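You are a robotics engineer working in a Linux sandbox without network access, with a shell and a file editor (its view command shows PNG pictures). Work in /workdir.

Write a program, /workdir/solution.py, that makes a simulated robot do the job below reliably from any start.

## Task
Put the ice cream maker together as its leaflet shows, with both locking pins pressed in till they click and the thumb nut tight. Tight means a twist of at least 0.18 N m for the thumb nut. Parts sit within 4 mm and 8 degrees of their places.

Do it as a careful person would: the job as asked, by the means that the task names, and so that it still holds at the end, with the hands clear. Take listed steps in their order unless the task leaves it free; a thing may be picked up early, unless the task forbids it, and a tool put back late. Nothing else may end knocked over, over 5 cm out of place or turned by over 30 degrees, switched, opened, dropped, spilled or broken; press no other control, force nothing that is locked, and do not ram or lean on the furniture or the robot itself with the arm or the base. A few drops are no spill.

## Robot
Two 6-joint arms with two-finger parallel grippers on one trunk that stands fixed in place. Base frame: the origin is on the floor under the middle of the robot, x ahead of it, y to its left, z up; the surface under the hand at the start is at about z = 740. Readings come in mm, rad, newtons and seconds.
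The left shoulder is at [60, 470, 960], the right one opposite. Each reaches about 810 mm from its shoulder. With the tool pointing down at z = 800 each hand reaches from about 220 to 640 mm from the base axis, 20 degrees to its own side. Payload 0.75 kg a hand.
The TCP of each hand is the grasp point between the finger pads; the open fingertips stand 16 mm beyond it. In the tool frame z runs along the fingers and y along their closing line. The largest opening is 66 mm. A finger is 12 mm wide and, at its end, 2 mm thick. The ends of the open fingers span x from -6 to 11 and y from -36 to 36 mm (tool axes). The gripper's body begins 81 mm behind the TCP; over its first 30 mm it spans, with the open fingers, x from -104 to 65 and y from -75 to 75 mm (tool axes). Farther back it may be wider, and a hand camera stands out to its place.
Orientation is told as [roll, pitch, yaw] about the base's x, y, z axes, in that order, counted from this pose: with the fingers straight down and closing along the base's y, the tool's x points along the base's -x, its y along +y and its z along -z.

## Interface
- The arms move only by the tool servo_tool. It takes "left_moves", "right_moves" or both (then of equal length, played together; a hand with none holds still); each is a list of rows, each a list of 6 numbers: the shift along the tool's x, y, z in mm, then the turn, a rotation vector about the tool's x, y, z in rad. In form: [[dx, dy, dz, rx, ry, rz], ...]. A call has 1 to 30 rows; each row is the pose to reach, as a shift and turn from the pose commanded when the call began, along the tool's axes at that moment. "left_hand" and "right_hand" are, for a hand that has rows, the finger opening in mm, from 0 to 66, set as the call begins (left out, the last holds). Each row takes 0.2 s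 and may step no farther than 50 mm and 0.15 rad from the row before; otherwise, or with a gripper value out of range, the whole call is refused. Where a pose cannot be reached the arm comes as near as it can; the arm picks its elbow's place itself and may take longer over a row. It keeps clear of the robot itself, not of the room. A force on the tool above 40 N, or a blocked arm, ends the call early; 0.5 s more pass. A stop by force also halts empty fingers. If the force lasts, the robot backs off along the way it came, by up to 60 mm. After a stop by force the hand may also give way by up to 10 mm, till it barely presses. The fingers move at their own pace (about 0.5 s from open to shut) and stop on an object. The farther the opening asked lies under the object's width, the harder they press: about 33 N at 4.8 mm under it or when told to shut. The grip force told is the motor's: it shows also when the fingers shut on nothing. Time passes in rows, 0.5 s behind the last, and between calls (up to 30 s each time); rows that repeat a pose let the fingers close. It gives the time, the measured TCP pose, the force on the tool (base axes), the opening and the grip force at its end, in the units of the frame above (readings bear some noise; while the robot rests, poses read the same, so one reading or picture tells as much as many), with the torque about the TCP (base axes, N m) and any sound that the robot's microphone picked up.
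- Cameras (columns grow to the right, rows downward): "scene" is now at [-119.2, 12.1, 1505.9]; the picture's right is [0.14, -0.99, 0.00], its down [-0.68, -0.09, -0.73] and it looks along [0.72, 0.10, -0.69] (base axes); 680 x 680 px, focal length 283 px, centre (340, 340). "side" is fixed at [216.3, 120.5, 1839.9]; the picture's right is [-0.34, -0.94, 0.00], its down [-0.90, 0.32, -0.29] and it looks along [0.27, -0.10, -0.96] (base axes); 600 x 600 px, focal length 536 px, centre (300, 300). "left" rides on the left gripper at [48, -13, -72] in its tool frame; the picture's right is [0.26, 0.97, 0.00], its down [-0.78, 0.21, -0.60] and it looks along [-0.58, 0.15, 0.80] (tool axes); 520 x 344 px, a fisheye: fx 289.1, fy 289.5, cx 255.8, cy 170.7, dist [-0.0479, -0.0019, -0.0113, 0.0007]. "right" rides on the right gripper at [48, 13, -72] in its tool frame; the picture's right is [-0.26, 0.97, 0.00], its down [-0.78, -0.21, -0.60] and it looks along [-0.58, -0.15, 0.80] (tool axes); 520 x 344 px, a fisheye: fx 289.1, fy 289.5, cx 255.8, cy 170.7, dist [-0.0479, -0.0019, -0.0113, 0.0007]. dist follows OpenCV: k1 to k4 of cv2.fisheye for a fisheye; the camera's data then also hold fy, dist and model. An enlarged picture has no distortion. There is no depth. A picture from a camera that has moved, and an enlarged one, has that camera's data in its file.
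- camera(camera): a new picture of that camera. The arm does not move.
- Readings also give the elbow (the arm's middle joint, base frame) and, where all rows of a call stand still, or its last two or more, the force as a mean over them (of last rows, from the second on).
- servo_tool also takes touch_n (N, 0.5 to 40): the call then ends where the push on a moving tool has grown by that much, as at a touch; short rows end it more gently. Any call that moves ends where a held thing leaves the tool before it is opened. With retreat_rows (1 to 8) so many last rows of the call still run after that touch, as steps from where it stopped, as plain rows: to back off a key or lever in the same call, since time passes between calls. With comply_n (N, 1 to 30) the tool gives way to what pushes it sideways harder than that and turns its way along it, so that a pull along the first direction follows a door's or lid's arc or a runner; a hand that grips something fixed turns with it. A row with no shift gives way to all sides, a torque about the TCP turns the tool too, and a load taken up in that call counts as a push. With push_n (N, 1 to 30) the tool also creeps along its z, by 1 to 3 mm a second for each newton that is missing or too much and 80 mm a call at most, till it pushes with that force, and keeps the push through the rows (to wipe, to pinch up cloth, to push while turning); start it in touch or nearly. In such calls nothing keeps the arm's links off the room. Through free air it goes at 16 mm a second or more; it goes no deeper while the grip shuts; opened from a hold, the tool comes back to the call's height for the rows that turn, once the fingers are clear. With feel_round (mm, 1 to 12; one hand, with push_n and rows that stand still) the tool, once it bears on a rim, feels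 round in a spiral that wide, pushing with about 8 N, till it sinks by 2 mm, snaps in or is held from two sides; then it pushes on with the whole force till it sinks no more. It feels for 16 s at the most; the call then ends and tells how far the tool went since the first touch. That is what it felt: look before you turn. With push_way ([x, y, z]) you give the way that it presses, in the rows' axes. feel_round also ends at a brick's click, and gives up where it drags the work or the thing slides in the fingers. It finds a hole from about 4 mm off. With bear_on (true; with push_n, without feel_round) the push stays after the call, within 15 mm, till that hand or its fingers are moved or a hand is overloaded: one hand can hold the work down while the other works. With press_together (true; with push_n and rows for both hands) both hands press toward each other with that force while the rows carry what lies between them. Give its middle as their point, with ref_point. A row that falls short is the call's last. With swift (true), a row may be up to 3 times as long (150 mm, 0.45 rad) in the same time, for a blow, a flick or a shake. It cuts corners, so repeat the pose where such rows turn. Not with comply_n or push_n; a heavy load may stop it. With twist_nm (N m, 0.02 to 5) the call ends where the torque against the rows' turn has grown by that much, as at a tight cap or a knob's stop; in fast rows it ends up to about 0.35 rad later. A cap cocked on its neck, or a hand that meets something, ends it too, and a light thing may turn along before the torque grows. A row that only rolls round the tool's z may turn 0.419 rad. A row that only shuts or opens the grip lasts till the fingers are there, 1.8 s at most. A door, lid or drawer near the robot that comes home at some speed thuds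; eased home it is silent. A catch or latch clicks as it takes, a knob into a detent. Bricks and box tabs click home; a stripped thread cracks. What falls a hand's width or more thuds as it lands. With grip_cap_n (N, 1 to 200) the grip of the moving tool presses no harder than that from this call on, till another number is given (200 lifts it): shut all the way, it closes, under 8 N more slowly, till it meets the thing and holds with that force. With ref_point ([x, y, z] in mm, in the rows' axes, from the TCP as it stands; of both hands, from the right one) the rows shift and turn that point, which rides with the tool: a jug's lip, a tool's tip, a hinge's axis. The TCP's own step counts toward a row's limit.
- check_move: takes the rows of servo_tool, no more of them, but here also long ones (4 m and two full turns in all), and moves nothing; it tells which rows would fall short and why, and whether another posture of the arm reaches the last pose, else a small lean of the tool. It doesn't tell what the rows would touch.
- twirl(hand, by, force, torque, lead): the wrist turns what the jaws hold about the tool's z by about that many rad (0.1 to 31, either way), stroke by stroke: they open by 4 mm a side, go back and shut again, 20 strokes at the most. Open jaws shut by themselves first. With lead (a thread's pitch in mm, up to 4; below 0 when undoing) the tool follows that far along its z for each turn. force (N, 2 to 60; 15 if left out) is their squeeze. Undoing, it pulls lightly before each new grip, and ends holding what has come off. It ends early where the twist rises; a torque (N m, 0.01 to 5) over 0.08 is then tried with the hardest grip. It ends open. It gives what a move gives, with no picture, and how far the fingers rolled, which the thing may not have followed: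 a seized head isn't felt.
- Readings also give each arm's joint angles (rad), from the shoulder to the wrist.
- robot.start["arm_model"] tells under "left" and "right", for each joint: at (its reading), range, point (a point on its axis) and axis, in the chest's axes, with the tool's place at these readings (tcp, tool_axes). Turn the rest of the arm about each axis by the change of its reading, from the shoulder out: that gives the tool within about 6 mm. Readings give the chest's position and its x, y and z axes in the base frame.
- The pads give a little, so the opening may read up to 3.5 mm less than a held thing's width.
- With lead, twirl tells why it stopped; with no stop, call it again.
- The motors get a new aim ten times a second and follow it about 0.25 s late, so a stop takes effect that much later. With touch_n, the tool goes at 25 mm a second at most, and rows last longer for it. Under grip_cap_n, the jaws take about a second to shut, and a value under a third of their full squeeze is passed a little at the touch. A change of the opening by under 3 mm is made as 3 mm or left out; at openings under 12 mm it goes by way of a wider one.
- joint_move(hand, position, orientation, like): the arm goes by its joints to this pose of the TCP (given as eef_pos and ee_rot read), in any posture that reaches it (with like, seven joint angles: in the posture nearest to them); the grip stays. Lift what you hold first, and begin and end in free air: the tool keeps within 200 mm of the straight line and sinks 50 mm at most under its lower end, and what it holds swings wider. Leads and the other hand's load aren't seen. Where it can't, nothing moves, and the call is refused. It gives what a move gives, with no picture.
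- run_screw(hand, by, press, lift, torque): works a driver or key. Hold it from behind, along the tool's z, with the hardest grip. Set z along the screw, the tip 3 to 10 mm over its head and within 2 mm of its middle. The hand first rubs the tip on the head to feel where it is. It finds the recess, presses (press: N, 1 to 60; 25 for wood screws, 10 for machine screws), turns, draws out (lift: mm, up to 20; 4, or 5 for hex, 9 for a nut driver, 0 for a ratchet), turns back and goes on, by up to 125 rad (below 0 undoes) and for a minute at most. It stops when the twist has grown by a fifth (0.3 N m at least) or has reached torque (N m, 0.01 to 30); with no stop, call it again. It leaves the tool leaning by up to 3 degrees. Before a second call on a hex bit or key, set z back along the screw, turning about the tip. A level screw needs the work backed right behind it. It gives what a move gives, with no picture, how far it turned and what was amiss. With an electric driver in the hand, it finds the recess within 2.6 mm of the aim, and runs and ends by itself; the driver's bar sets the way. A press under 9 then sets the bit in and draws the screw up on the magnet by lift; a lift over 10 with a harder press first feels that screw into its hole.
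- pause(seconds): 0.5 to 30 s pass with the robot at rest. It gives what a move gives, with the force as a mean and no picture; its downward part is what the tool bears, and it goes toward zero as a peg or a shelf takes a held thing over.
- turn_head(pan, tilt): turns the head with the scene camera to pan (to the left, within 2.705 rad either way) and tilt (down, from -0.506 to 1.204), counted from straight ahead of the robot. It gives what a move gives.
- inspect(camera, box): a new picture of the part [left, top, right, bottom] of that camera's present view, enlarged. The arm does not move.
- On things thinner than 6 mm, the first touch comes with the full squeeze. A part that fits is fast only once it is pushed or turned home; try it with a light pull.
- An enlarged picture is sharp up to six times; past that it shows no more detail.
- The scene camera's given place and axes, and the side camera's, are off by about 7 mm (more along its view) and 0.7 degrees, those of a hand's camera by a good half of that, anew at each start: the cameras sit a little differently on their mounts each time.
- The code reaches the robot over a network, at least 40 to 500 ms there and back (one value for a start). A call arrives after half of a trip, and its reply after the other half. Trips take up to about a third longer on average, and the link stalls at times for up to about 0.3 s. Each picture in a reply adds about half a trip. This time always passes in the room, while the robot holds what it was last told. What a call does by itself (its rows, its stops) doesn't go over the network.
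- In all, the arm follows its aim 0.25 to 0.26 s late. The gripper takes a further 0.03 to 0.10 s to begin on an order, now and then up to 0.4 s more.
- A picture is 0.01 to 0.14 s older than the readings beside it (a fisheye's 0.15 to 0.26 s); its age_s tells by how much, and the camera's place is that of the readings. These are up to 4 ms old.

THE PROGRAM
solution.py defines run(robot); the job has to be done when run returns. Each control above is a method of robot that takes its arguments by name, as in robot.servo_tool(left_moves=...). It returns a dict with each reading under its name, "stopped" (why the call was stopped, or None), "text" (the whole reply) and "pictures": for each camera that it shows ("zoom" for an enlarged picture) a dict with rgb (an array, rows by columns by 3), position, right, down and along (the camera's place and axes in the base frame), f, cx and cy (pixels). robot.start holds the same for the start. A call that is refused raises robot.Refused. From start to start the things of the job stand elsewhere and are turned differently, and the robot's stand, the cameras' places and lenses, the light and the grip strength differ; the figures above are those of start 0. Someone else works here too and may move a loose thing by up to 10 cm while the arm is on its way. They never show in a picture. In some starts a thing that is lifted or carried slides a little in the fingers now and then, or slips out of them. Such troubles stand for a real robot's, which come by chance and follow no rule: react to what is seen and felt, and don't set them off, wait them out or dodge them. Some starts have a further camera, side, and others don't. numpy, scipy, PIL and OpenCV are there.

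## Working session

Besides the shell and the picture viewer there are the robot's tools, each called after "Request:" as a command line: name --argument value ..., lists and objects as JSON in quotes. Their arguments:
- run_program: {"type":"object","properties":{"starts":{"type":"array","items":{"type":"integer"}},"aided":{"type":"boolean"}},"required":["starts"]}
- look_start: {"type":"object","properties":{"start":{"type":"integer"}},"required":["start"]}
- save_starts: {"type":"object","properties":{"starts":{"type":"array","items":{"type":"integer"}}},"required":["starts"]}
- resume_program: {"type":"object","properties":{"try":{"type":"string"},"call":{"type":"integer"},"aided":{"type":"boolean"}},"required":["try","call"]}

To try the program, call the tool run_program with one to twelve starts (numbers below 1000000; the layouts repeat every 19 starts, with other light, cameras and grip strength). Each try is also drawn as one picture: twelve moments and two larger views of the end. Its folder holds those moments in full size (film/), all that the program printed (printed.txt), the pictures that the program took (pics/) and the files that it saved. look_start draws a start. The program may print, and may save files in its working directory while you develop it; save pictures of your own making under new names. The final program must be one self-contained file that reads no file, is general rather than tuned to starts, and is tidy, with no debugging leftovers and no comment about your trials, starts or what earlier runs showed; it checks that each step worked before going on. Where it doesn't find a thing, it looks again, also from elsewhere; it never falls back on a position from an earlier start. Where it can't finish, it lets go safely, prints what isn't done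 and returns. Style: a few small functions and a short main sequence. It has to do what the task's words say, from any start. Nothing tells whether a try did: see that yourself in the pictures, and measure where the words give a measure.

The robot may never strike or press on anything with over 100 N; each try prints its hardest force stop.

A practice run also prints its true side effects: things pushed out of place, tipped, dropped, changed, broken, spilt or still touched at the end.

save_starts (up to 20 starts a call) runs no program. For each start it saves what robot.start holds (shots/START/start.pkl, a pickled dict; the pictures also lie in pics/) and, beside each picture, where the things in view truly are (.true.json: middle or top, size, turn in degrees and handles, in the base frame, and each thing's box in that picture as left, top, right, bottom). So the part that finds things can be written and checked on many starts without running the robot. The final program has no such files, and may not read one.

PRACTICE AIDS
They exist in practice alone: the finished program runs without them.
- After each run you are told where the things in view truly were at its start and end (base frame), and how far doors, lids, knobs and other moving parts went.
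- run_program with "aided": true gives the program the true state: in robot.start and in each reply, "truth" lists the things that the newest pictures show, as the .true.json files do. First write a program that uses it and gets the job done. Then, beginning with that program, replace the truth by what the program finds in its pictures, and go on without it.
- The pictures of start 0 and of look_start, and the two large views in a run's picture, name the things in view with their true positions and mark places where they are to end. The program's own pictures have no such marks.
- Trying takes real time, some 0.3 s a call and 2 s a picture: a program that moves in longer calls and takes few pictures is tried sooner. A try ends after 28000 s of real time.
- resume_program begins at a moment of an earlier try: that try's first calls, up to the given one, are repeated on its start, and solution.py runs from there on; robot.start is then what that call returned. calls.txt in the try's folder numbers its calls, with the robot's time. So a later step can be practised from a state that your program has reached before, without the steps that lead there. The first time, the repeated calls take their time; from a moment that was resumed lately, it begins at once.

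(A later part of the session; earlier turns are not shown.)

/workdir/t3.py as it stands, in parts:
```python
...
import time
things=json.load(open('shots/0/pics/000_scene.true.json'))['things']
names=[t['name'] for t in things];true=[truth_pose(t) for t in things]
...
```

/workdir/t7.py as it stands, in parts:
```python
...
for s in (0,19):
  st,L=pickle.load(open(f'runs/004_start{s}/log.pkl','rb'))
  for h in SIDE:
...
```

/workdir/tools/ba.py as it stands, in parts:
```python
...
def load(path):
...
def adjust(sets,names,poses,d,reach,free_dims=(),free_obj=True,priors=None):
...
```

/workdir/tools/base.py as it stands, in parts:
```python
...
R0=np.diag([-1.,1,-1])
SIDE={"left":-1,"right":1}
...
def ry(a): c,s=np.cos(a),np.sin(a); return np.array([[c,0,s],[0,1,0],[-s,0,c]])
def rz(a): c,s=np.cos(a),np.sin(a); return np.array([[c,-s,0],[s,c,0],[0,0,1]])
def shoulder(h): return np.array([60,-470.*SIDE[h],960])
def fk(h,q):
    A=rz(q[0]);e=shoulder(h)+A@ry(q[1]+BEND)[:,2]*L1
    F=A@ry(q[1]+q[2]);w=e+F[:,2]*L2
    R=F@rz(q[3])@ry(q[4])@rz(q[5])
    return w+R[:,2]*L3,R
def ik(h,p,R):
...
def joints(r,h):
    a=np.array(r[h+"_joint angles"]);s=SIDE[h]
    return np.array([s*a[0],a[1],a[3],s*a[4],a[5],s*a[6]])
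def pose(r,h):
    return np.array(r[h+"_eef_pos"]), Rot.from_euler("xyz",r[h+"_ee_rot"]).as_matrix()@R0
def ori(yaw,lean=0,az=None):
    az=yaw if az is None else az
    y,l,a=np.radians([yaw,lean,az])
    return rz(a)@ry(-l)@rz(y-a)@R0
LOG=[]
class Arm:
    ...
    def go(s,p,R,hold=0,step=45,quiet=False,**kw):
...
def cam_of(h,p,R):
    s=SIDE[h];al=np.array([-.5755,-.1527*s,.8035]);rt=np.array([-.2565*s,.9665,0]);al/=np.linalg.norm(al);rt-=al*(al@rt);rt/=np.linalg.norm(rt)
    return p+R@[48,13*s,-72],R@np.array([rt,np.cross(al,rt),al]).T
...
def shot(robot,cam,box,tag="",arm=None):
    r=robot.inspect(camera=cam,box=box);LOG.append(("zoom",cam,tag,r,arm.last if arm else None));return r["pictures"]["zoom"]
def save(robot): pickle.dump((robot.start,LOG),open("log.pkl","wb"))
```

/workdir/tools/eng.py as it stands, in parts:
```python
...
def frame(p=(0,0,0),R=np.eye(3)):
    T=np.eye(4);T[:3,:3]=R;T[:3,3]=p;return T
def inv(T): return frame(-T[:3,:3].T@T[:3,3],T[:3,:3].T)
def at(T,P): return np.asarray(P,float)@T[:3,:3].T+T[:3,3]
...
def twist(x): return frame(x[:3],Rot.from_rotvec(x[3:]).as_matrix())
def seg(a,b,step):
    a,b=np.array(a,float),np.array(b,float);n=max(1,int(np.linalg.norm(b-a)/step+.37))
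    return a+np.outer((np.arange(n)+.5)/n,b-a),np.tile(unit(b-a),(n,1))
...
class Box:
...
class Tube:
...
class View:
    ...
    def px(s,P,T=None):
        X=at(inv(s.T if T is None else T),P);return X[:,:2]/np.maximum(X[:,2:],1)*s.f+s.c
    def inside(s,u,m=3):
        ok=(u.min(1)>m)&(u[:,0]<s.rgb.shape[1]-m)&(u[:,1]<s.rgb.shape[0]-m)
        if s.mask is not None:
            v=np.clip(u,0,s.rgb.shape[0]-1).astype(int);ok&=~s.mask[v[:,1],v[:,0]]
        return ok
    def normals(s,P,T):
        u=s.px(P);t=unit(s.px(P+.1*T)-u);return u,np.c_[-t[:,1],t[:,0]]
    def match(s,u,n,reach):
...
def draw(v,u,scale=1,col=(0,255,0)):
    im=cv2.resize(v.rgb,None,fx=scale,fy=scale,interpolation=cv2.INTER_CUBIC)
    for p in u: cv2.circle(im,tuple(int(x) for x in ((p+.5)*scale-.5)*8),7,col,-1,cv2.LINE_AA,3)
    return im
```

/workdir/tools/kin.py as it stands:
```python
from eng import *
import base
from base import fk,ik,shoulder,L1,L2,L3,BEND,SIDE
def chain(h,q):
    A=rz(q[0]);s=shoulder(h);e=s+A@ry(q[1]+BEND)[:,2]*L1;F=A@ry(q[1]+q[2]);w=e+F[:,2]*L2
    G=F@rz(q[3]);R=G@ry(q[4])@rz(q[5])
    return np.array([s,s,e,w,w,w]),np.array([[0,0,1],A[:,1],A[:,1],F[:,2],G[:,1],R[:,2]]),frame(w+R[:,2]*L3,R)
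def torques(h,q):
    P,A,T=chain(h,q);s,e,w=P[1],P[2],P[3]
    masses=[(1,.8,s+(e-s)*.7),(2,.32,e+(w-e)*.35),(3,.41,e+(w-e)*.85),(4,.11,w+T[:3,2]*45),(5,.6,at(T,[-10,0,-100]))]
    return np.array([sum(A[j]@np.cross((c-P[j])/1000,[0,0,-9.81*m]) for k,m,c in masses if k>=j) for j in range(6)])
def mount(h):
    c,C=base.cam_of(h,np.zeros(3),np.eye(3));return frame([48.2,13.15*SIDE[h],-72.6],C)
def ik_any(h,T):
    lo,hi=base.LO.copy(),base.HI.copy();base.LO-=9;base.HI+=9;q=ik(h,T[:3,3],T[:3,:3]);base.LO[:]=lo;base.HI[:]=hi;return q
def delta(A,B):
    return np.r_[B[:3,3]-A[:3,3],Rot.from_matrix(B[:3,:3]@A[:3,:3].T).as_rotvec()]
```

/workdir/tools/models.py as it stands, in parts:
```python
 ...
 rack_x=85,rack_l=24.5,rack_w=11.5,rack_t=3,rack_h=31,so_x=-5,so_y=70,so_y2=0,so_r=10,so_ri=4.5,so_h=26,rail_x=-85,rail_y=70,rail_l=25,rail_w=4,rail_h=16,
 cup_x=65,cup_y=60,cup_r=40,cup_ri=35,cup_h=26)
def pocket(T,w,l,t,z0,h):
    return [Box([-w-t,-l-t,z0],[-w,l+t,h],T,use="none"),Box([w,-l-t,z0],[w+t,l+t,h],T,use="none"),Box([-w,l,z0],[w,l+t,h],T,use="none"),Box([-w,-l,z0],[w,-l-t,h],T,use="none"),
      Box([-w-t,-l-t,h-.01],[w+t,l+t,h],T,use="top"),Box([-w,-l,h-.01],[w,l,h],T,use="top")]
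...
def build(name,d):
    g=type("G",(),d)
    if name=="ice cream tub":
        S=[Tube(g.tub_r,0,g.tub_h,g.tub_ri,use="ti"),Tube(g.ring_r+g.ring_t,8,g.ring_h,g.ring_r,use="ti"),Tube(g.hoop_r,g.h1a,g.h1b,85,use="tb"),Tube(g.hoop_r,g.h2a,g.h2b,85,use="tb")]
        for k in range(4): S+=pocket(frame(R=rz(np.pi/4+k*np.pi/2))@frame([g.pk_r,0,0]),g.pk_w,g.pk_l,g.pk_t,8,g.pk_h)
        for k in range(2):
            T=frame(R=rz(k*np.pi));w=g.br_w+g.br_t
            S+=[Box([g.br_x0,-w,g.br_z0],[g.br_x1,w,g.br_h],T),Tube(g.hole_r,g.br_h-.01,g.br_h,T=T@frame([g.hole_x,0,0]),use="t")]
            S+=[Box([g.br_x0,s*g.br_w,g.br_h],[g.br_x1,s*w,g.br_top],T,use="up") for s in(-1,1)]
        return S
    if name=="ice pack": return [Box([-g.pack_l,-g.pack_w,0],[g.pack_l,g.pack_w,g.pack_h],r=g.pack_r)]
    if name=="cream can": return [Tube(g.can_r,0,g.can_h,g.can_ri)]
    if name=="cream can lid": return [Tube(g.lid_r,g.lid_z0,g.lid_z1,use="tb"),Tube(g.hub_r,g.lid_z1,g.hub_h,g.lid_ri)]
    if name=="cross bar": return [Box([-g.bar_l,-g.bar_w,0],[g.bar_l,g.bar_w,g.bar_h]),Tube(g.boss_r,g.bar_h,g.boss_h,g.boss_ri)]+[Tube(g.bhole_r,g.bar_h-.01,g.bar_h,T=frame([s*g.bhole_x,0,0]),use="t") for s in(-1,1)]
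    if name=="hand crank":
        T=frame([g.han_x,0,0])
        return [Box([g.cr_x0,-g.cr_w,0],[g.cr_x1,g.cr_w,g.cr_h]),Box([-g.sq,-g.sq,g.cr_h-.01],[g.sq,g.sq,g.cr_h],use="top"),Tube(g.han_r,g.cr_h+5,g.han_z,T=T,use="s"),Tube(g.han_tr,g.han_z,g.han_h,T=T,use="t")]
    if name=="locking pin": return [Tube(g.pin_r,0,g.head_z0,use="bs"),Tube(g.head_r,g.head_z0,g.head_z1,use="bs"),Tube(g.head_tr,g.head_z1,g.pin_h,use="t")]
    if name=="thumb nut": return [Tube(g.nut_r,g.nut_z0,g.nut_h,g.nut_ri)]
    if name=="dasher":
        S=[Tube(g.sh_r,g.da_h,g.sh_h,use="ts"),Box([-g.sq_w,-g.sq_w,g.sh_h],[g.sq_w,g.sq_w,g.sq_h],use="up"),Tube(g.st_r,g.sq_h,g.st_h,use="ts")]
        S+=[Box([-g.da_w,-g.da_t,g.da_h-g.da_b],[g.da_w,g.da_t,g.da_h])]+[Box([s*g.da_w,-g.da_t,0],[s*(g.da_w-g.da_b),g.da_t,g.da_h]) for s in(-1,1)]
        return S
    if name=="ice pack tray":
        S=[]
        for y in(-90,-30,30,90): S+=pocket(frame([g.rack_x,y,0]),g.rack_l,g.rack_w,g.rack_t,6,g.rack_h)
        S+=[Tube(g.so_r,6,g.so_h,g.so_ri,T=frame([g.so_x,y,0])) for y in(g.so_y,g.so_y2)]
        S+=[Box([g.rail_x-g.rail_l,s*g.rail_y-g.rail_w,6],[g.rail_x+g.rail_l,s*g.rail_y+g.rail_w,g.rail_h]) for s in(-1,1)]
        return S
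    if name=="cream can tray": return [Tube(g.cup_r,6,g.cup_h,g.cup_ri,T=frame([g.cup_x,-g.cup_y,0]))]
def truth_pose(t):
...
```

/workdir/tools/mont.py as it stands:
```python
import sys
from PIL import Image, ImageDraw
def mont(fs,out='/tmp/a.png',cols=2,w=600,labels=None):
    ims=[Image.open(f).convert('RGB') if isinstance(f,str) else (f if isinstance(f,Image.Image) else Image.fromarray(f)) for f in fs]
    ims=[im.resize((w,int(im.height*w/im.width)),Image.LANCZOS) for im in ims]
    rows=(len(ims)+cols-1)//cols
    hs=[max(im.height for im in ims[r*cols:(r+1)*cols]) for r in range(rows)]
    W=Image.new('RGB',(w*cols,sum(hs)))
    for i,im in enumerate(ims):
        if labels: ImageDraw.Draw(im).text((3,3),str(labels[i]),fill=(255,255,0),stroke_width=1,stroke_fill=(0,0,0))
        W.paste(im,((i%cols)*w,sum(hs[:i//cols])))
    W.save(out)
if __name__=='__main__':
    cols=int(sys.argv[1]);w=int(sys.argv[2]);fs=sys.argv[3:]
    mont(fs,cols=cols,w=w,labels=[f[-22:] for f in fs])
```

View /tmp/a.png

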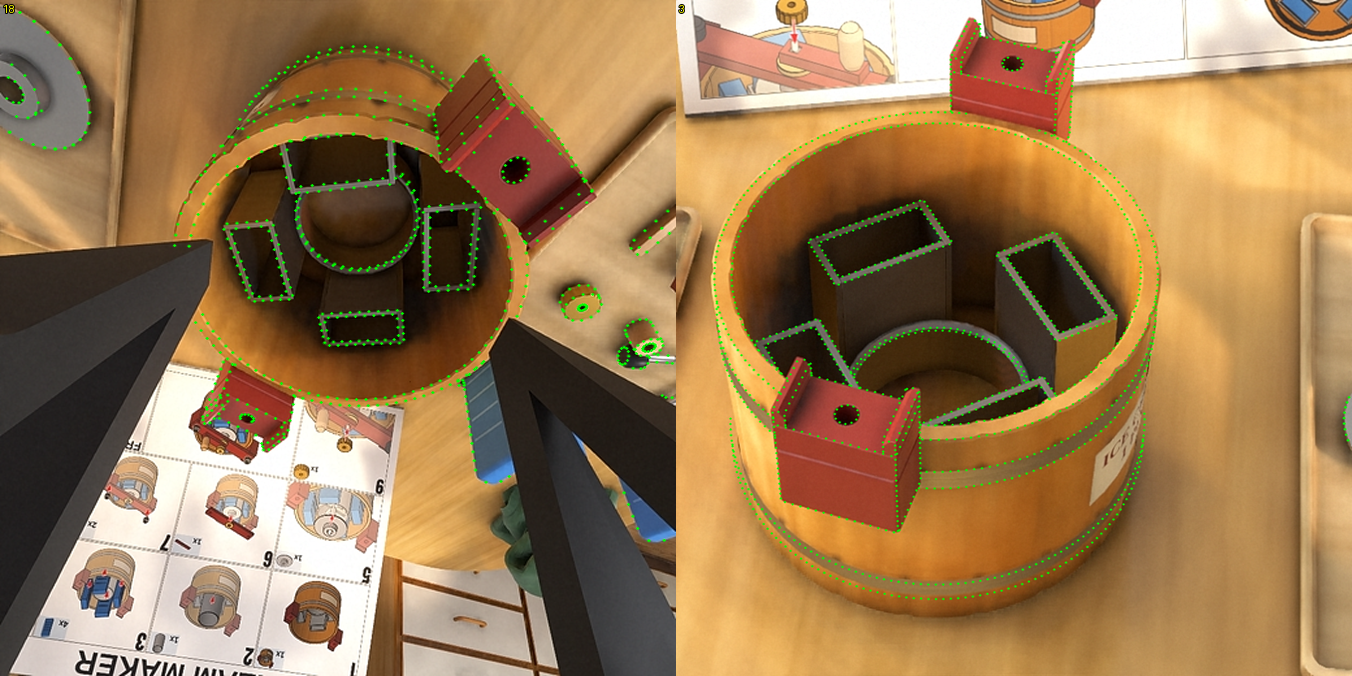

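```bash
cd /workdir; cat > exp2.py <<'EOF'
OFF={"left":np.radians([.6,-.5,.8,-1.1,-1.2,-.3]),"right":np.radians([-.4,-.8,1.1,1.8,-1.6,2.3])}
def nominal(h,p,R): return fk(h,ik(h,p,R)-OFF[h])
def jm(a,p,R):
    r=a.r.joint_move(hand=a.h,position=[float(x) for x in p],orientation=[float(x) for x in Rot.from_matrix(R@R0).as_euler("xyz")])
    a.p,a.R,a.last=np.array(p,float),R,r;LOG.append(("go",a.h,a.p,a.R,r));pm,Rm=pose(r,a.h)
    print("jm",a.h,np.round(pm-p,1),np.round(np.degrees(Rot.from_matrix(Rm@R.T).as_rotvec()),2),r["clock"],r["stopped"])
def run(robot):
    A={h:Arm(robot,h) for h in SIDE};L,Rr=A["left"],A["right"]
    jm(Rr,[400,-420,1030],ori(0,-15));jm(L,[330,620,1000],ori(0,-15))
    for h in SIDE:
        for w in (66,45,25,10,0,66):
            A[h].go(A[h].p,A[h].R,hold=4,quiet=True,**{h+"_hand":w});shot(robot,h,[90,60,430,330],f"fing {w}",A[h])
    jm(L,[380,90,1010],ori(-40));jm(Rr,[380,-90,1050],ori(90,45))
    L.go(L.p,L.R,hold=3,left_hand=40,quiet=True)
    for y in (-180,-135,-90,-45,0,45,90):
        L.go(L.p,ori(y),hold=2,quiet=True);shot(robot,"right",[120,20,400,324],f"mut {y}",L);LOG.append(("other",Rr.last))
    jm(Rr,[300,-420,1050],ori(0));jm(L,[420,200,980],ori(-30,20))
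    q0=ik("left",L.p,L.R)
    for j in range(6):
        for dq in (3,2.5,2,1.5,1,.5,0,-.5,-1,-.5,0,0):
            q=q0.copy();q[j]+=np.radians(dq);r=L.go(*fk("left",q),hold=0,quiet=True);LOG.append(("fric",j,q,r))
    a=np.radians(115);c=np.array([461+85*np.cos(a),93+85*np.sin(a),850]);R=ori(25)
    L.go(*nominal("left",c+[0,0,100],R),left_hand=36,hold=2);shot(robot,"left",[90,10,430,280],"x",L)
    L.go(*nominal("left",c,R),step=20,hold=2);L.go(L.p,L.R,hold=6,left_hand=0);shot(robot,"scene",[290,290,400,420],"x")
    for k in range(4):
        r=L.go(L.p+[0,0,8],L.R,hold=3);print(r["left_mean force"],r["left_grip_force"])
    shot(robot,"scene",[290,290,400,420],"x")
    L.go(L.p+[0,0,-28],L.R,hold=3)
    for k in range(4):
        r=L.go(L.p+[-28,0,0],L.R,step=7,hold=2);print(r["left_mean force"],[t for t in r.get("truth",[]) if "tub" in t["name"]])
    shot(robot,"scene",[290,290,400,420],"x")
    L.go(L.p,L.R,hold=4,left_hand=30);L.go(L.p+[0,0,120],L.R)
    save(robot)
EOF
cat tools/base.py exp2.py > solution.py
```

```text
(no output)
```

Request:
run_program --starts '[0]'

```text
start 0: the program ran to its end; ended at 149 s after 135 calls; force stops 0; side effects: none; picture: runs/005_start0/film.png
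truly, at the start (base frame, mm): ice cream tub middle [461.0, 93.0, 818.0], turned -11.0 degrees; ice pack middle [542.0, 445.0, 808.0], turned 0.0 degrees; ice pack middle [629.0, 429.0, 802.0], turned -45.0 degrees; ice pack middle [541.0, 325.0, 808.0], turned 0.0 degrees; ice pack middle [541.0, 265.0, 808.0], turned 0.0 degrees; cream can middle [413.0, -277.0, 803.0], turned 59.0 degrees; dasher middle [560.0, -255.0, 831.0], turned -89.0 degrees; cream can lid middle [492.0, -122.0, 757.0], turned 22.0 degrees; cross bar middle [345.0, 423.0, 764.0], turned 114.0 degrees; hand crank middle [496.0, -248.0, 775.0], turned -96.0 degrees; locking pin middle [466.0, 381.0, 757.0], turned 26.0 degrees; locking pin middle [494.0, 451.0, 756.0], turned 90.0 degrees; thumb nut middle [451.0, 286.0, 754.0], turned 180.0 degrees; cream can tray middle [494.0, -196.0, 753.0], turned -89.0 degrees; ice pack tray middle [457.0, 356.0, 755.0], turned -90.0 degrees
truly, at the end (base frame, mm): ice cream tub middle [374.0, 114.0, 818.0], turned 6.0 degrees; ice pack middle [542.0, 445.0, 808.0], turned 0.0 degrees; ice pack middle [629.0, 429.0, 802.0], turned -45.0 degrees; ice pack middle [541.0, 325.0, 808.0], turned 0.0 degrees; ice pack middle [541.0, 265.0, 808.0], turned 0.0 degrees; cream can middle [413.0, -277.0, 803.0], turned 59.0 degrees; dasher middle [560.0, -255.0, 831.0], turned -89.0 degrees; cream can lid middle [492.0, -122.0, 757.0], turned 22.0 degrees; cross bar middle [345.0, 423.0, 764.0], turned 114.0 degrees; hand crank middle [496.0, -248.0, 775.0], turned -96.0 degrees; locking pin middle [466.0, 381.0, 757.0], turned 26.0 degrees; locking pin middle [494.0, 451.0, 756.0], turned 90.0 degrees; thumb nut middle [451.0, 286.0, 754.0], turned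 180.0 degrees; ice pack tray middle [457.0, 356.0, 755.0], turned -90.0 degrees; cream can tray middle [494.0, -196.0, 753.0], turned -89.0 degrees
jm right [  3.    1.4 -12.2] [-0.61  1.79  0.17] 1.9 None
jm left [ 2.1 -0.9 -9.5] [-0.82  1.62  0.  ] 4.2 None
jm left [-0.3  2.  -6.6] [ 0.77  0.55 -0.22] 32.6 None
jm right [ 1.2 -2.1 -1.5] [-0.48  0.12 -0.21] 34.5 None
jm right [ 3.6  2.6 -5.2] [-0.17  1.2   0.29] 58.0 None
jm left [ -1.2  -1.5 -16.9] [1.3  2.03 0.01] 60.5 None
left [424. 170. 950.] err [-3.1  0.8 -5.3] [ 0.6  0.4 -0.5] [-12.1, 9.7, -4.3] 36.1 None 125.4
left [424. 169. 850.] err [-1.2 -0.2 -0.8] [ 0.2  0.1 -0.2] [2.4, -2.2, 4.7] 36.1 None 127.8
left [424. 169. 850.] err [-1.4 -0.2 -2.8] [ 0.4  0.2 -0.6] [-3.4, 2.2, 3.0] 7.0 None 130.5
left [424. 169. 858.] err [ -3.4   1.2 -11. ] [ 0.8  0.9 -0.6] [-3.5, 2.3, -4.3] 7.0 None 132.3
[-4.28, 2.88, -5.08] 33.1
left [424. 169. 866.] err [ -5.4   3.3 -18.5] [ 1.2  1.5 -0.4] [-6.3, 3.8, -9.0] 7.0 None 133.8
[-5.41, 4.04, -9.34] 33.2
left [424. 169. 874.] err [ -6.5   3.9 -24.1] [ 1.7  2.  -0.3] [-4.1, 2.1, -11.5] 7.0 None 135.2
[-4.08, 2.34, -11.37] 33.1
left [424. 169. 882.] err [ -6.7   4.2 -28.6] [ 2.1  2.4 -0.4] [-1.3, 0.5, -14.0] 7.0 None 136.7
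[-2.18, 0.58, -13.17] 32.8
left [424. 169. 854.] err [-3.3  1.9 -5.8] [ 1.   1.  -0.4] [0.0, 0.5, 3.0] 7.0 None 138.4
left [396. 169. 854.] err [ 8.3  5.1 -7.2] [ 0.5 -0.1  1.6] [18.3, -9.5, 3.3] 7.0 None 140.2
[18.65, -9.3, 2.99] []
left [368. 169. 854.] err [ 8.9  7.1 -8.2] [ 0.9 -0.1  2.3] [16.5, -6.1, 1.7] 7.6 None 142.1
[17.37, -7.35, 0.59] []
left [340. 169. 854.] err [ 9.2  7.1 -9.3] [1.1 0.  2.3] [16.3, -7.1, -1.3] 8.7 None 144.1
[16.53, -6.68, 0.0] []
left [312. 169. 854.] err [ 7.8  5.1 -9.4] [0.9 0.2 3.6] [13.3, -7.0, -4.1] 9.2 None 145.9
[14.3, -6.86, -3.35] []
left [312. 169. 854.] err [ 0.3  1.8 -9.9] [0.9 0.8 0.3] [5.6, -5.9, -3.9] 30.2 None 148.0
left [312. 169. 974.] err [ -1.3   3.5 -19. ] [1.9 1.6 0.2] [-0.3, 0.6, -7.1] 30.2 None 149.3
```

```bash
cd /workdir; python3 - <<'EOF'
import sys,pickle; sys.path.insert(0,'tools')
from mont import mont
from kin import *
from base import joints
np.set_printoptions(linewidth=200,suppress=True)
st,L=pickle.load(open('runs/005_start0/log.pkl','rb'))
Z=[e for e in L if e[0]=='zoom']
sel=[0,2,4,6,12,13,14,15,16,17,18,20]
mont([Z[i][3]['pictures']['zoom']['rgb'] for i in sel],cols=4,w=400,labels=[f"{i} {Z[i][2]}" for i in sel])
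print([Z[i][4][Z[i][1]+'_gripper_width'] for i in range(12)])
for j in range(6):
    print(j,np.round([np.degrees(joints(e[3],'left')-e[2])[j] for e in L if e[0]=='fric' and e[1]==j],2))
EOF
```

```text
[66.1, 45.1, 24.9, 10.1, 0.0, 66.1, 66.1, 45.1, 24.9, 10.1, 0.0, 65.5]
0 [-0.43  0.07  0.17  0.21  0.2   0.3   0.11  0.21  0.08 -0.19 -0.18 -0.18]
1 [-0.17  0.45  0.95  1.45  1.95  2.45  2.15  2.02  2.23  1.61  1.11  1.11]
2 [ 0.06  0.68  0.66  0.87  0.74  1.07  0.77  0.75  0.68  0.18 -0.26 -0.26]
3 [-0.22  0.17 -0.02  0.19  0.29  0.1  -0.08  0.42  0.28 -0.22 -0.2  -0.2 ]
4 [-0.39  0.11  0.49  0.36  0.29  0.56  0.6   0.59  0.4  -0.1  -0.2  -0.2 ]
5 [-0.26  0.41  0.34  0.32  0.13 -0.11  0.39  0.31  0.3  -0.2  -0.01 -0.01]
```

View /tmp/a.png

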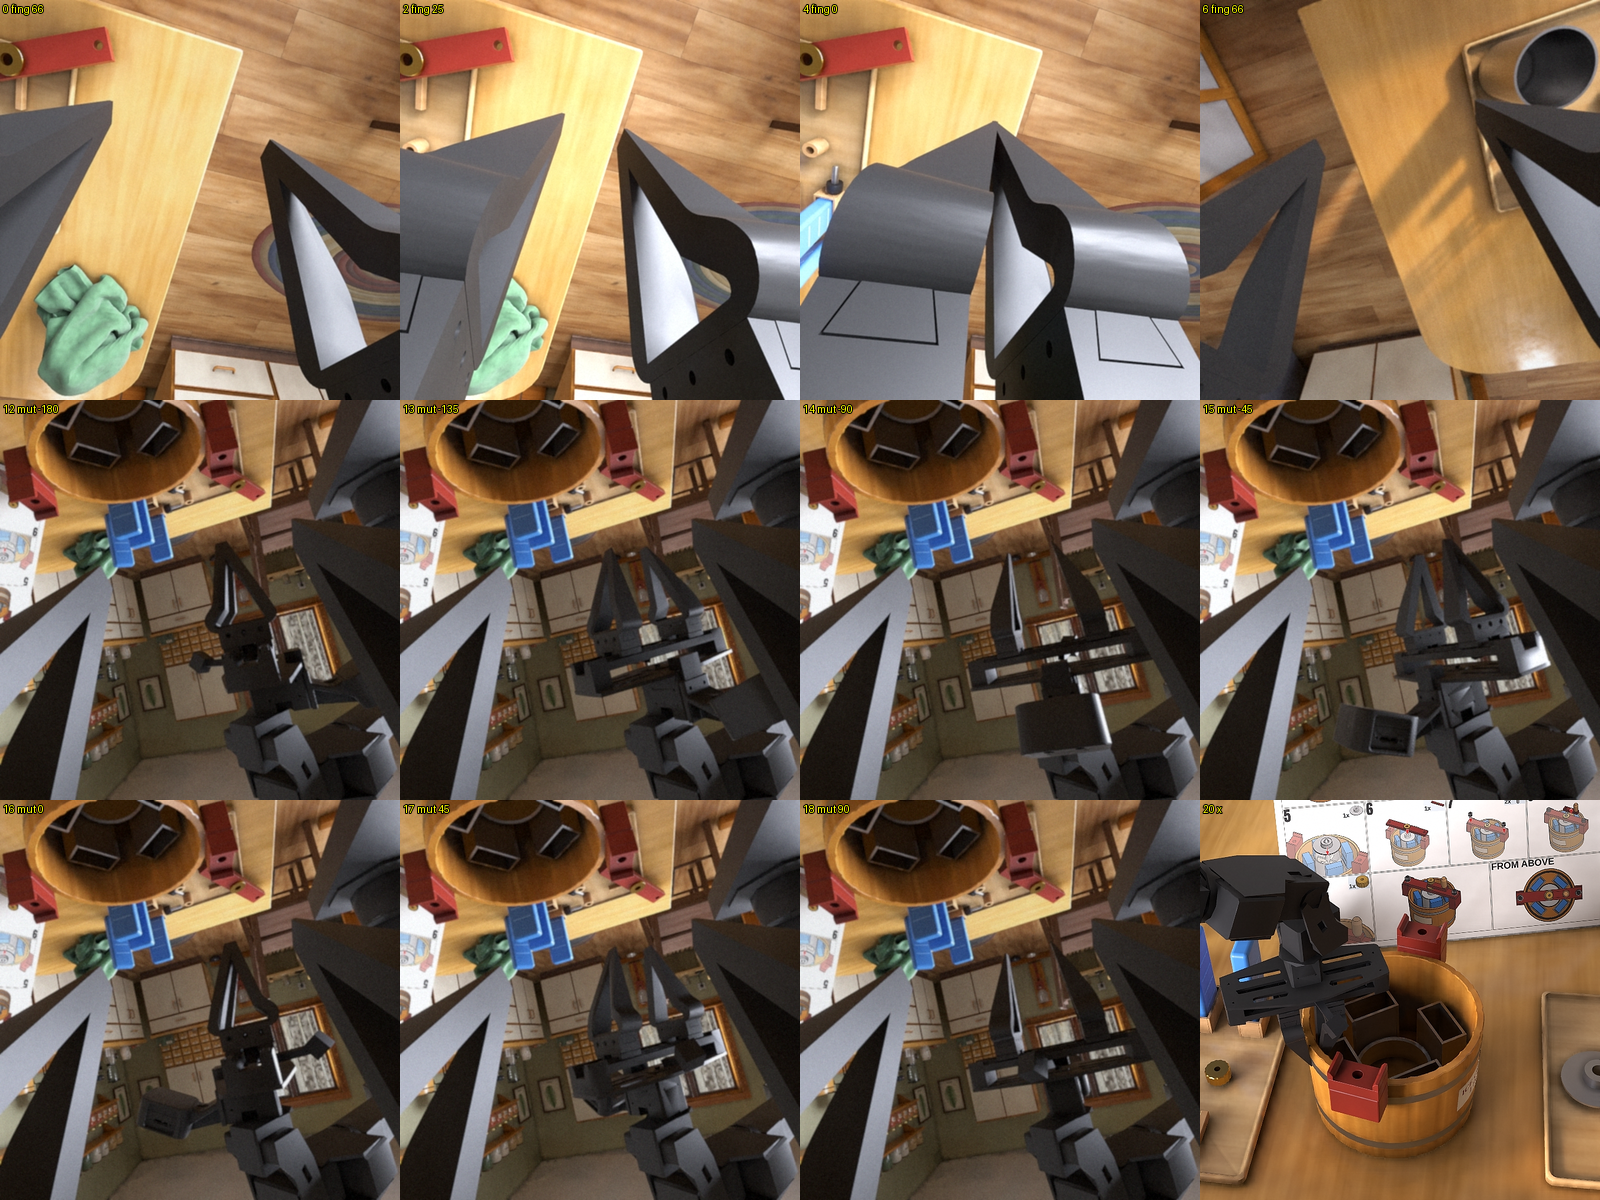

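```bash
cd /workdir; cat > t8.py <<'EOF'
import sys,pickle; sys.path.insert(0,'tools')
from mont import mont
from kin import *
st,L=pickle.load(open('runs/005_start0/log.pkl','rb'))
Z=[e for e in L if e[0]=='zoom']
OFF={"left":np.radians([.6,-.5,.8,-1.1,-1.2,-.3]),"right":np.radians([-.4,-.8,1.1,1.8,-1.6,2.3])}
MNT={"left":np.r_[1.3,-2.2,-5.1,np.radians([-.14,-.07,-.07])],"right":np.r_[-2.2,-2.3,-2.7,np.radians([.24,.36,.2])]}
def rect(v,Ttool,axis,val,a,b,s,gain=1):
    A,B=np.meshgrid(np.arange(a[0],a[1],1/s),np.arange(b[0],b[1],1/s))
    P=np.stack([A,0*A+val,B],-1) if axis=='y' else np.stack([0*A+val,A,B],-1)
    u=v.px(at(Ttool,P.reshape(-1,3))).reshape(*A.shape,2).astype(np.float32)
    im=cv2.remap(v.rgb,u[...,0],u[...,1],cv2.INTER_CUBIC);im=(255*(im/255.)**(1/gain)).astype(np.uint8)
    g=10 if s>4 else 20
    for x in range(-200,200,g):
        X=int((x-a[0])*s);cv2.line(im,(X,0),(X,2000),(255,255,0) if x else (255,0,0),1);cv2.putText(im,str(x),(X+2,12),0,.4,(0,255,255))
        Y=int((x-b[0])*s);cv2.line(im,(0,Y),(2000,Y),(255,255,0) if x else (255,0,0),1);cv2.putText(im,str(x),(2,Y-2),0,.4,(0,255,255))
    return im
ims=[]
for i,h,y in((0,'left',33),(0,'left',-33),(6,'right',-33)):
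    v=View(Z[i][3]['pictures']['zoom']);v.T=mount(h)@twist(MNT[h]);ims.append(rect(v,np.eye(4),'y',y,(-30,40),(-60,25),7,1.5))
for i,ax,val in((16,'y',-20),(16,'y',0),(14,'x',0)):
    v=View(Z[i][3]['pictures']['zoom']);v.T=chain('right',ik_any('right',v.T0@inv(mount('right')))+OFF['right'])[2]@mount('right')@twist(MNT['right'])
    T=chain('left',base.joints(Z[i][4],'left')+OFF['left'])[2]
    ims.append(rect(v,T,ax,val,*(((-45,45),(-90,25),5.4) if val else ((-130,90),(-230,30),2.2)),2))
mont(ims,cols=3,w=490)
EOF
python3 t8.py
```

```text
(no output)
```

View /tmp/a.png

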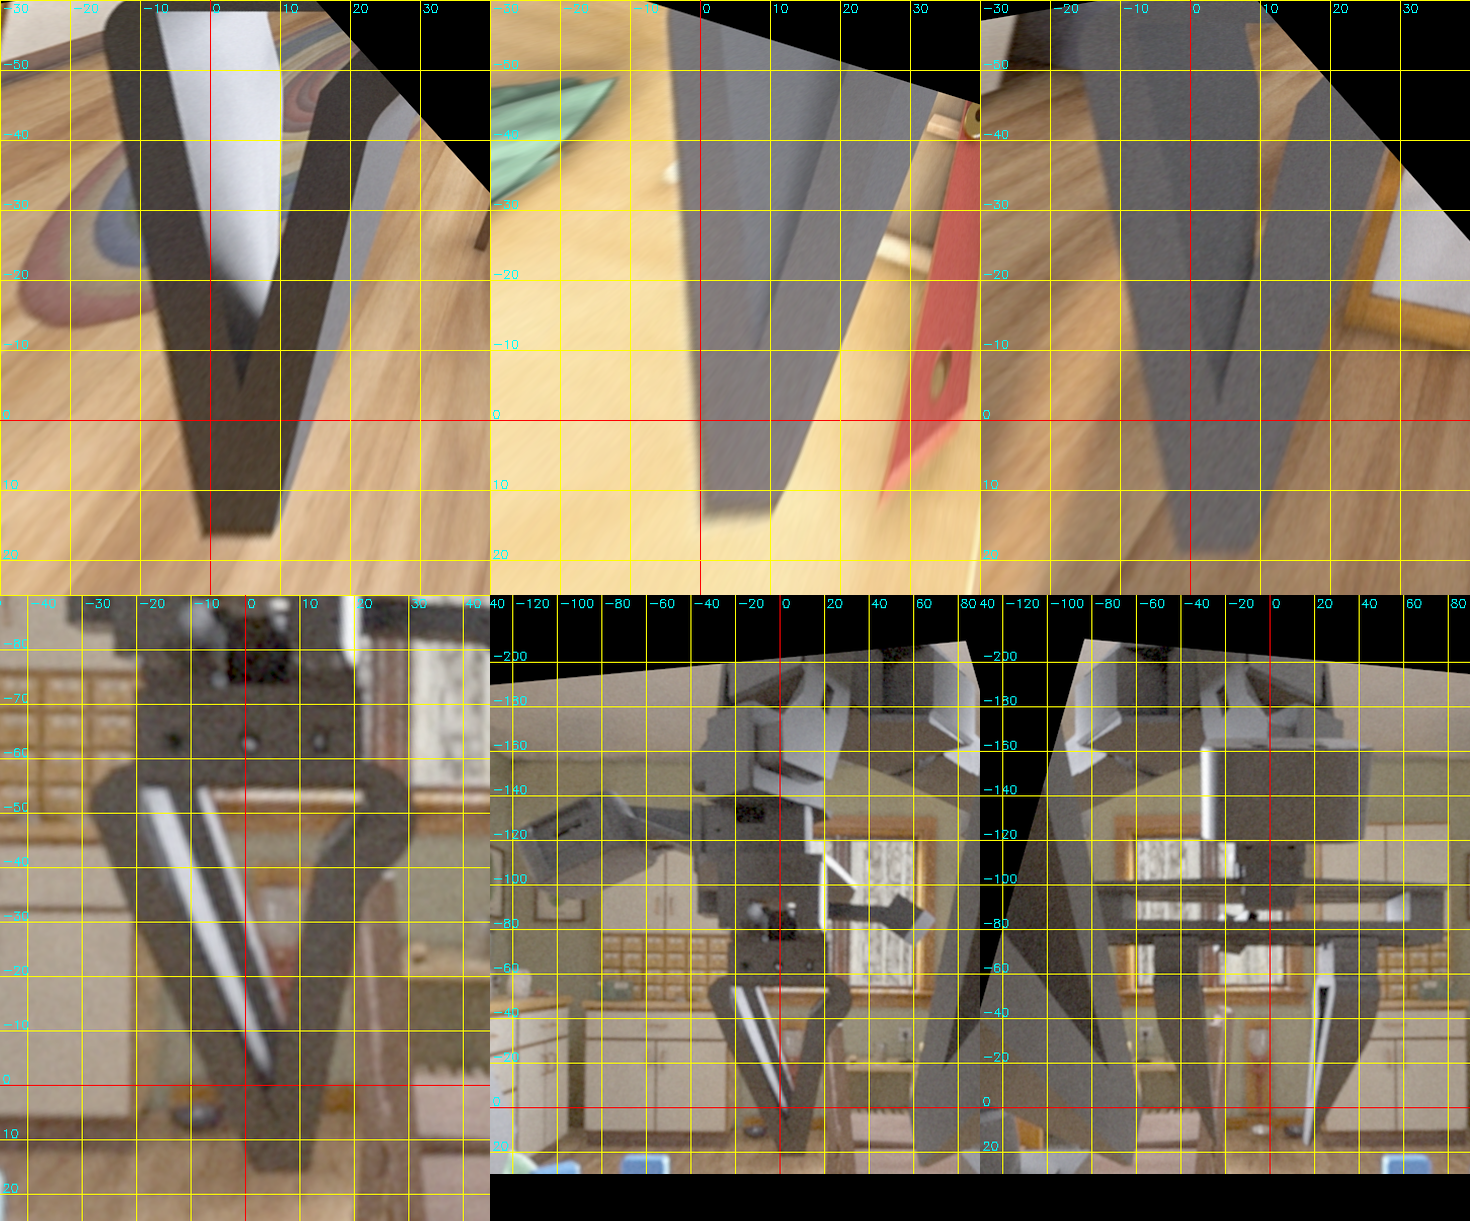

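```bash
cd /workdir; python3 - <<'EOF'
import re
s=open('tools/models.py').read()
s=s.replace("cup_ri=35,cup_h=26)","cup_ri=35,cup_h=26,tr_o=130,tr_i=125.5,tr_h=14,b0=8,m1a=27,m1b=39,m2a=55,m2b=67,mw=22,ta=87.5,tb=96.5,tw=32,b1=8,bw=32)")
s=s.replace("""for s in(-1,1)]
        return S
    if name=="ice pack tray":
        S=[]""","""for s in(-1,1)]
        S+=[Box([-g.da_w,-g.da_t,0],[g.da_w,g.da_t,g.b0]),Box([-g.da_t,-g.bw,0],[g.da_t,g.bw,g.b1]),Box([-g.da_t,-g.mw,g.m1a],[g.da_t,g.mw,g.m1b]),Box([-g.da_t,-g.mw,g.m2a],[g.da_t,g.mw,g.m2b]),Box([-g.da_t,-g.tw,g.ta],[g.da_t,g.tw,g.tb]),Tube(g.sh_r,0,g.da_h,use="s")]
        return S
    if name=="ice pack tray":
        S=pocket(np.eye(4),g.tr_i,g.tr_i,g.tr_o-g.tr_i,0,g.tr_h)""")
s=s.replace("""return [Tube(g.cup_r""","""return pocket(np.eye(4),g.tr_i,g.tr_i,g.tr_o-g.tr_i,0,g.tr_h)+[Tube(g.cup_r""")
open('tools/models.py','w').write(s)
EOF
cat > t9.py <<'EOF'
import sys;sys.path.insert(0,'tools')
from ba import *
things=json.load(open('shots/0/pics/000_scene.true.json'))['things']
names=[t['name'] for t in things]
Ts,poses,d0=pickle.load(open('ba5.pkl','rb'));d=dict(D);d.update(d0)
sets=[]
for s,TT in zip((0,19),Ts):
    st,V=load(f'runs/004_start{s}/log.pkl')
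    for v,T in zip(V,TT): v.T=T
    sets.append([v for v in V if v.cam!='left'])
V={v.i:v for v in sets[1]}
def rect(v,T,s=4):
    A,B=np.meshgrid(np.arange(-45,45,1/s),np.arange(180,-5,-1/s));P=np.stack([0*A,A,B],-1)
    u=v.px(at(T,P.reshape(-1,3))).reshape(*A.shape,2).astype(np.float32);im=cv2.remap(v.rgb,u[...,0],u[...,1],cv2.INTER_CUBIC)
    for z in range(0,180,10): cv2.line(im,(0,(180-z)*s),(20,(180-z)*s),(0,255,0));cv2.putText(im,str(z),(22,(180-z)*s+4),0,.4,(0,255,0))
    for x in range(-40,41,10): cv2.line(im,((x+45)*s,0),((x+45)*s,900),(0,160,255))
    return im
T=poses[names.index('dasher')]
mont([rect(V[86],T),rect(V[84],T),rect(V[4],T@frame(R=rz(np.pi/2))),rect(V[92],T)],cols=4,w=360)
free=['tr_o','tr_i','tr_h']
for re in(5,4,3,2): adjust([[v for v in s if v.tag.startswith('wide')] for s in sets],names,poses,d,re,free,free_obj=False)
print({k:d[k] for k in free})
EOF
python3 t9.py
cat > t10.py <<'EOF'
import sys,pickle; sys.path.insert(0,'tools')
from mont import mont
from kin import *
from scipy.optimize import least_squares
st,L=pickle.load(open('runs/005_start0/log.pkl','rb'))
Z=[e for e in L if e[0]=='zoom'][:12]
MNT={"left":np.r_[1.3,-2.2,-5.1,np.radians([-.14,-.07,-.07])],"right":np.r_[-2.2,-2.3,-2.7,np.radians([.24,.36,.2])]}
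V=[View(e[3]['pictures']['zoom']) for e in Z]
# tip x0,x1,y0,thick ; base(z=-30) x0,x1,y0,y1
g0=np.array([-.5,9,-.5,2,-15,19,3,18.])
def lines(g,w,c):
    out=[]
    for s in(-1,1):
        y=lambda a:s*(w/2+a)
        A=[[g[0],y(g[2]),16],[g[1],y(g[2]),16],[g[1],y(g[2]+g[3]),16]];B=[[g[4],y(g[6]),-30],[g[5],y(g[6]),-30],[g[5],y(g[7]),-30]]
        seen=s*c[1]<w/2-1
        if seen: out+=[seg(A[0],B[0],2.03),seg(A[0],A[1],1.1)]
        else: out+=[seg(A[1],B[1],2.03)]
        out+=[seg(A[2],B[2],2.03),seg(A[1],A[2],1.3)]
    return out
def pts(x,i):
    h=Z[i][1];T=mount(h)@twist(MNT[h]+(x[8:14] if h=='left' else x[14:20]));w=Z[i][4][h+'_gripper_width']
    out=[]
    for (a,t),(b,_) in zip(lines(x[:8],w,mount(h)[:3,3]),lines(g0,w,mount(h)[:3,3])):
        k=np.linspace(0,len(a)-1,len(b));out.append((np.c_[[np.interp(k,np.arange(len(a)),a[:,j]) for j in range(3)]].T,np.tile(t[0],(len(b),1))))
    V[i].T=T;return V[i].normals(np.vstack([o[0] for o in out]),np.vstack([o[1] for o in out]))
x=np.r_[g0,np.zeros(12)];use=[0,1,2,6,7,8]
for reach in(14,10,8,5,3,2,1.5):
    M={}
    for i in use:
        u,n=pts(x,i);r,w=V[i].match(u,n,reach);M[i]=(u+n*r[:,None],n,w*V[i].inside(u))
    def f(x): return np.concatenate([((pts(x,i)[0]-M[i][0])*M[i][1]).sum(1)*M[i][2]/(reach/2) for i in use]+[x[8:]/np.tile([.7,.7,1.5,.002,.002,.002],2),[(x[3]-2)/.3]])
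    r=least_squares(f,x,loss='cauchy',x_scale='jac');x=r.x;print(np.round(x[:8],2),np.round(x[8:11],1),np.round(x[14:17],1),round(r.cost))
mont([draw(V[i],pts(x,i)[0]) for i in (0,2,7)],'/tmp/b.png',cols=3,w=480)
mont(['/tmp/a.png','/tmp/b.png'],cols=1,w=1440)
EOF
python3 t10.py
```

```text
{'tr_o': np.float64(130.2551579981196), 'tr_i': np.float64(126.28000409940203), 'tr_h': np.float64(10.592991162533384)}
[ -0.62   9.07  -0.24   2.   -11.27  18.27   1.8   21.86] [ 0.4 -0.2  0.7] [-0.7  0.5 -0.2] 17
[ -0.52   9.14  -0.26   2.   -11.51  18.21   1.85  22.33] [ 0.3 -0.2  0.9] [-0.7  0.6 -0.2] 25
[ -0.54   9.14  -0.24   2.01 -12.06  18.22   2.1   22.3 ] [ 0.3 -0.2  0.8] [-0.6  0.6 -0.3] 33
[ -0.42   9.27  -0.22   2.02 -15.69  18.29   3.76  22.43] [ 0.2 -0.3  0.7] [-0.1  0.5 -0.6] 53
[-7.200e-01  9.080e+00 -2.000e-02  2.000e+00 -1.775e+01  1.838e+01
  4.750e+00  2.202e+01] [ 0.3 -0.   0.1] [-0.6  0.8 -1.2] 23
[-7.100e-01  9.100e+00  1.000e-02  1.990e+00 -1.791e+01  1.844e+01
  4.850e+00  2.195e+01] [ 0.3 -0.  -0. ] [-0.7  0.8 -1.3] 31
[ -0.71   9.12   0.03   1.97 -17.85  18.43   4.85  21.99] [ 0.3 -0.  -0.1] [-0.7  0.8 -1.4] 39
```

View /tmp/a.png

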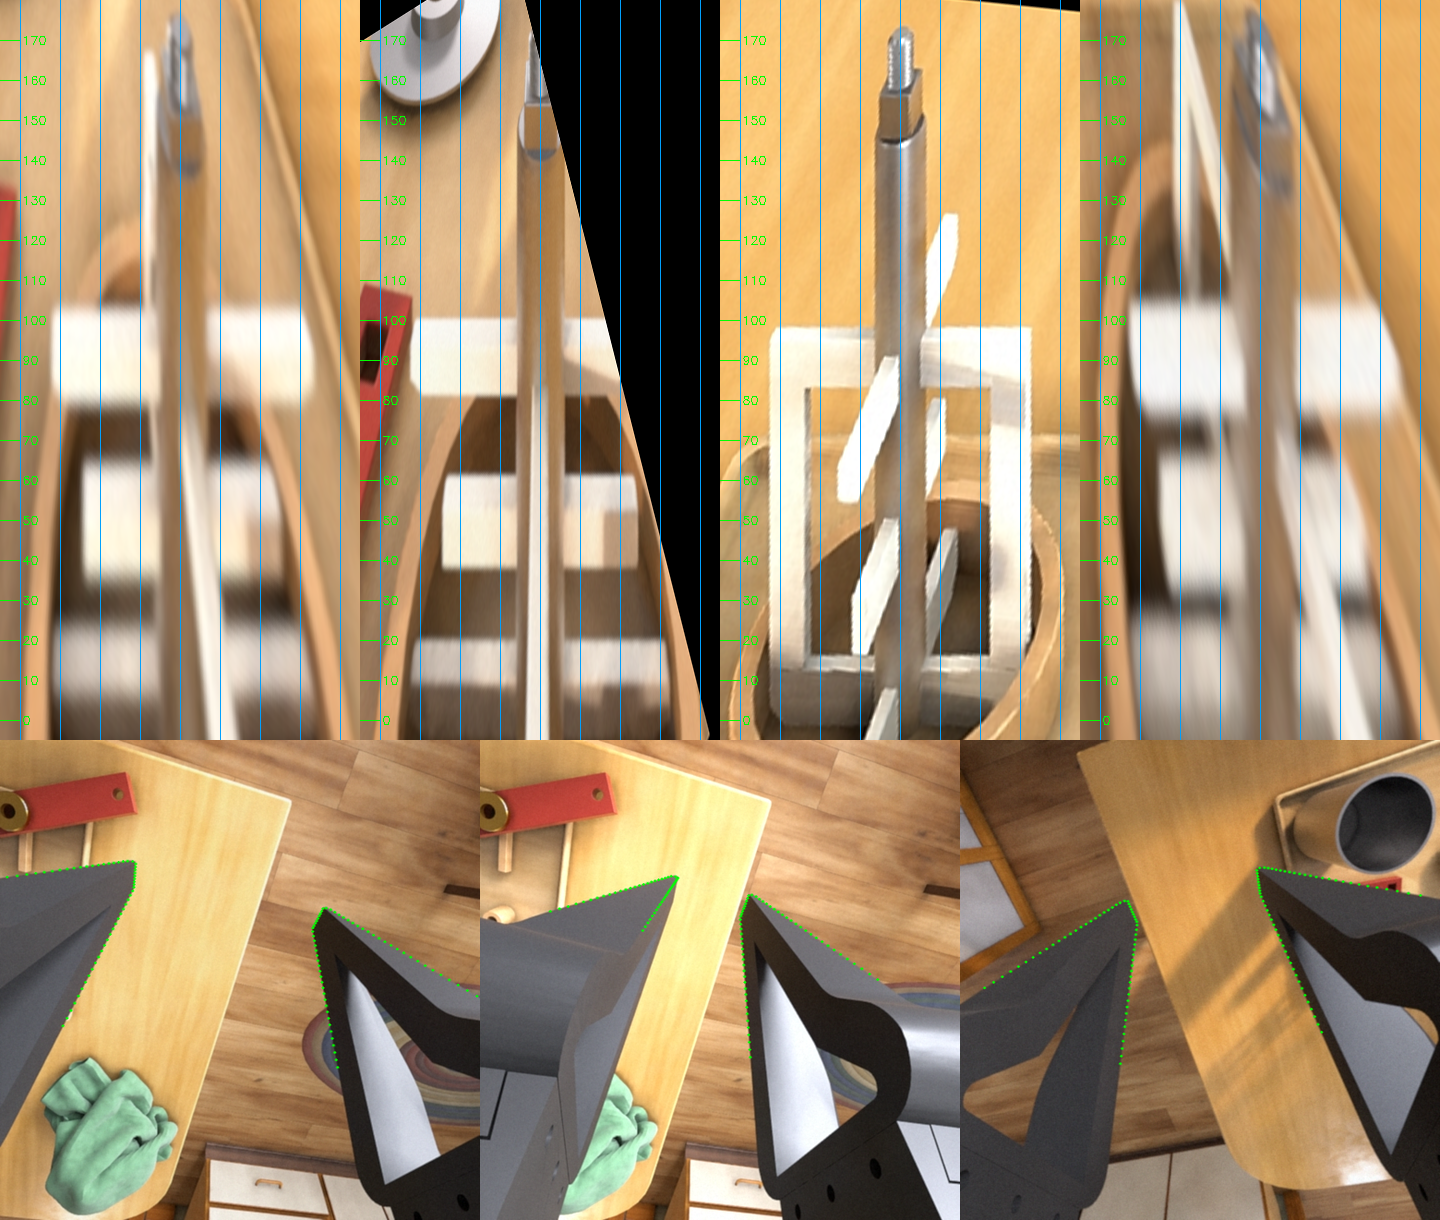

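```bash
cd /workdir; cat > exp3.py <<'EOF'
def view_pose(h,pt,yaw,lean,dist):
    for dl in range(0,60,5):
        R=ori(yaw,lean);out=np.array(pt,float)-shoulder(h);az=np.arctan2(out[1],out[0])
        R=rz(az)@ry(-np.radians(dl))@rz(-az)@R
        c,C=cam_of(h,np.zeros(3),R);d=C@np.array([0,-.3,1]);d/=np.linalg.norm(d)
        p=np.array(pt)-d*dist-c;p[2]=max(p[2],985)
        q=ik(h,p,R)
        if q is not None and q[2]>0.6: return p,R
def jm(a,p,R):
    r=a.r.joint_move(hand=a.h,position=[float(x) for x in p],orientation=[float(x) for x in Rot.from_matrix(R@R0).as_euler("xyz")])
    a.p,a.R,a.last=np.array(p,float),R,r
def scene_box(P,pts):
    X=(np.array(pts)-P["position"])@np.array([P["right"],P["down"],P["along"]]).T;u=X[:,:2]/X[:,2:]*P["f"]+340
    return [int(x) for x in np.r_[u.min(0),u.max(0)]]
def run(robot):
    A={h:Arm(robot,h) for h in SIDE};T={t["name"]:t["centre"] for t in robot.start["truth"]}
    for h in SIDE: jm(A[h],[300,-560*SIDE[h],1080],ori(0))
    P=robot.start["pictures"]["scene"];y0=T["ice cream tub"][1]
    for ya,yb in((-170,200),(y0+90,y0+470),(y0-90,y0-450)):
        shot(robot,"scene",scene_box(P,[[x,y,z] for x,z in((250,740),(670,740),(670,900)) for y in(ya,yb)]),"scene",A["left"])
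    for h in SIDE:
        s=-SIDE[h];a=A[h]
        for pt,yaw,lean,dist in(([450,y0+290*s,760],60*s,-10,370),([450,y0+290*s,760],-80*s,-10,370),(T["ice cream tub"],-45*s,-10,300)):
            jm(a,*view_pose(h,pt,yaw,lean,dist));a.go(a.p,a.R,quiet=True)
            shot(robot,h,[100,0,420,240],"wide",a)
        jm(a,[300,-560*SIDE[h],1080],ori(0))
    save(robot)
EOF
cat tools/base.py exp3.py > solution.py
```

```text
(no output)
```

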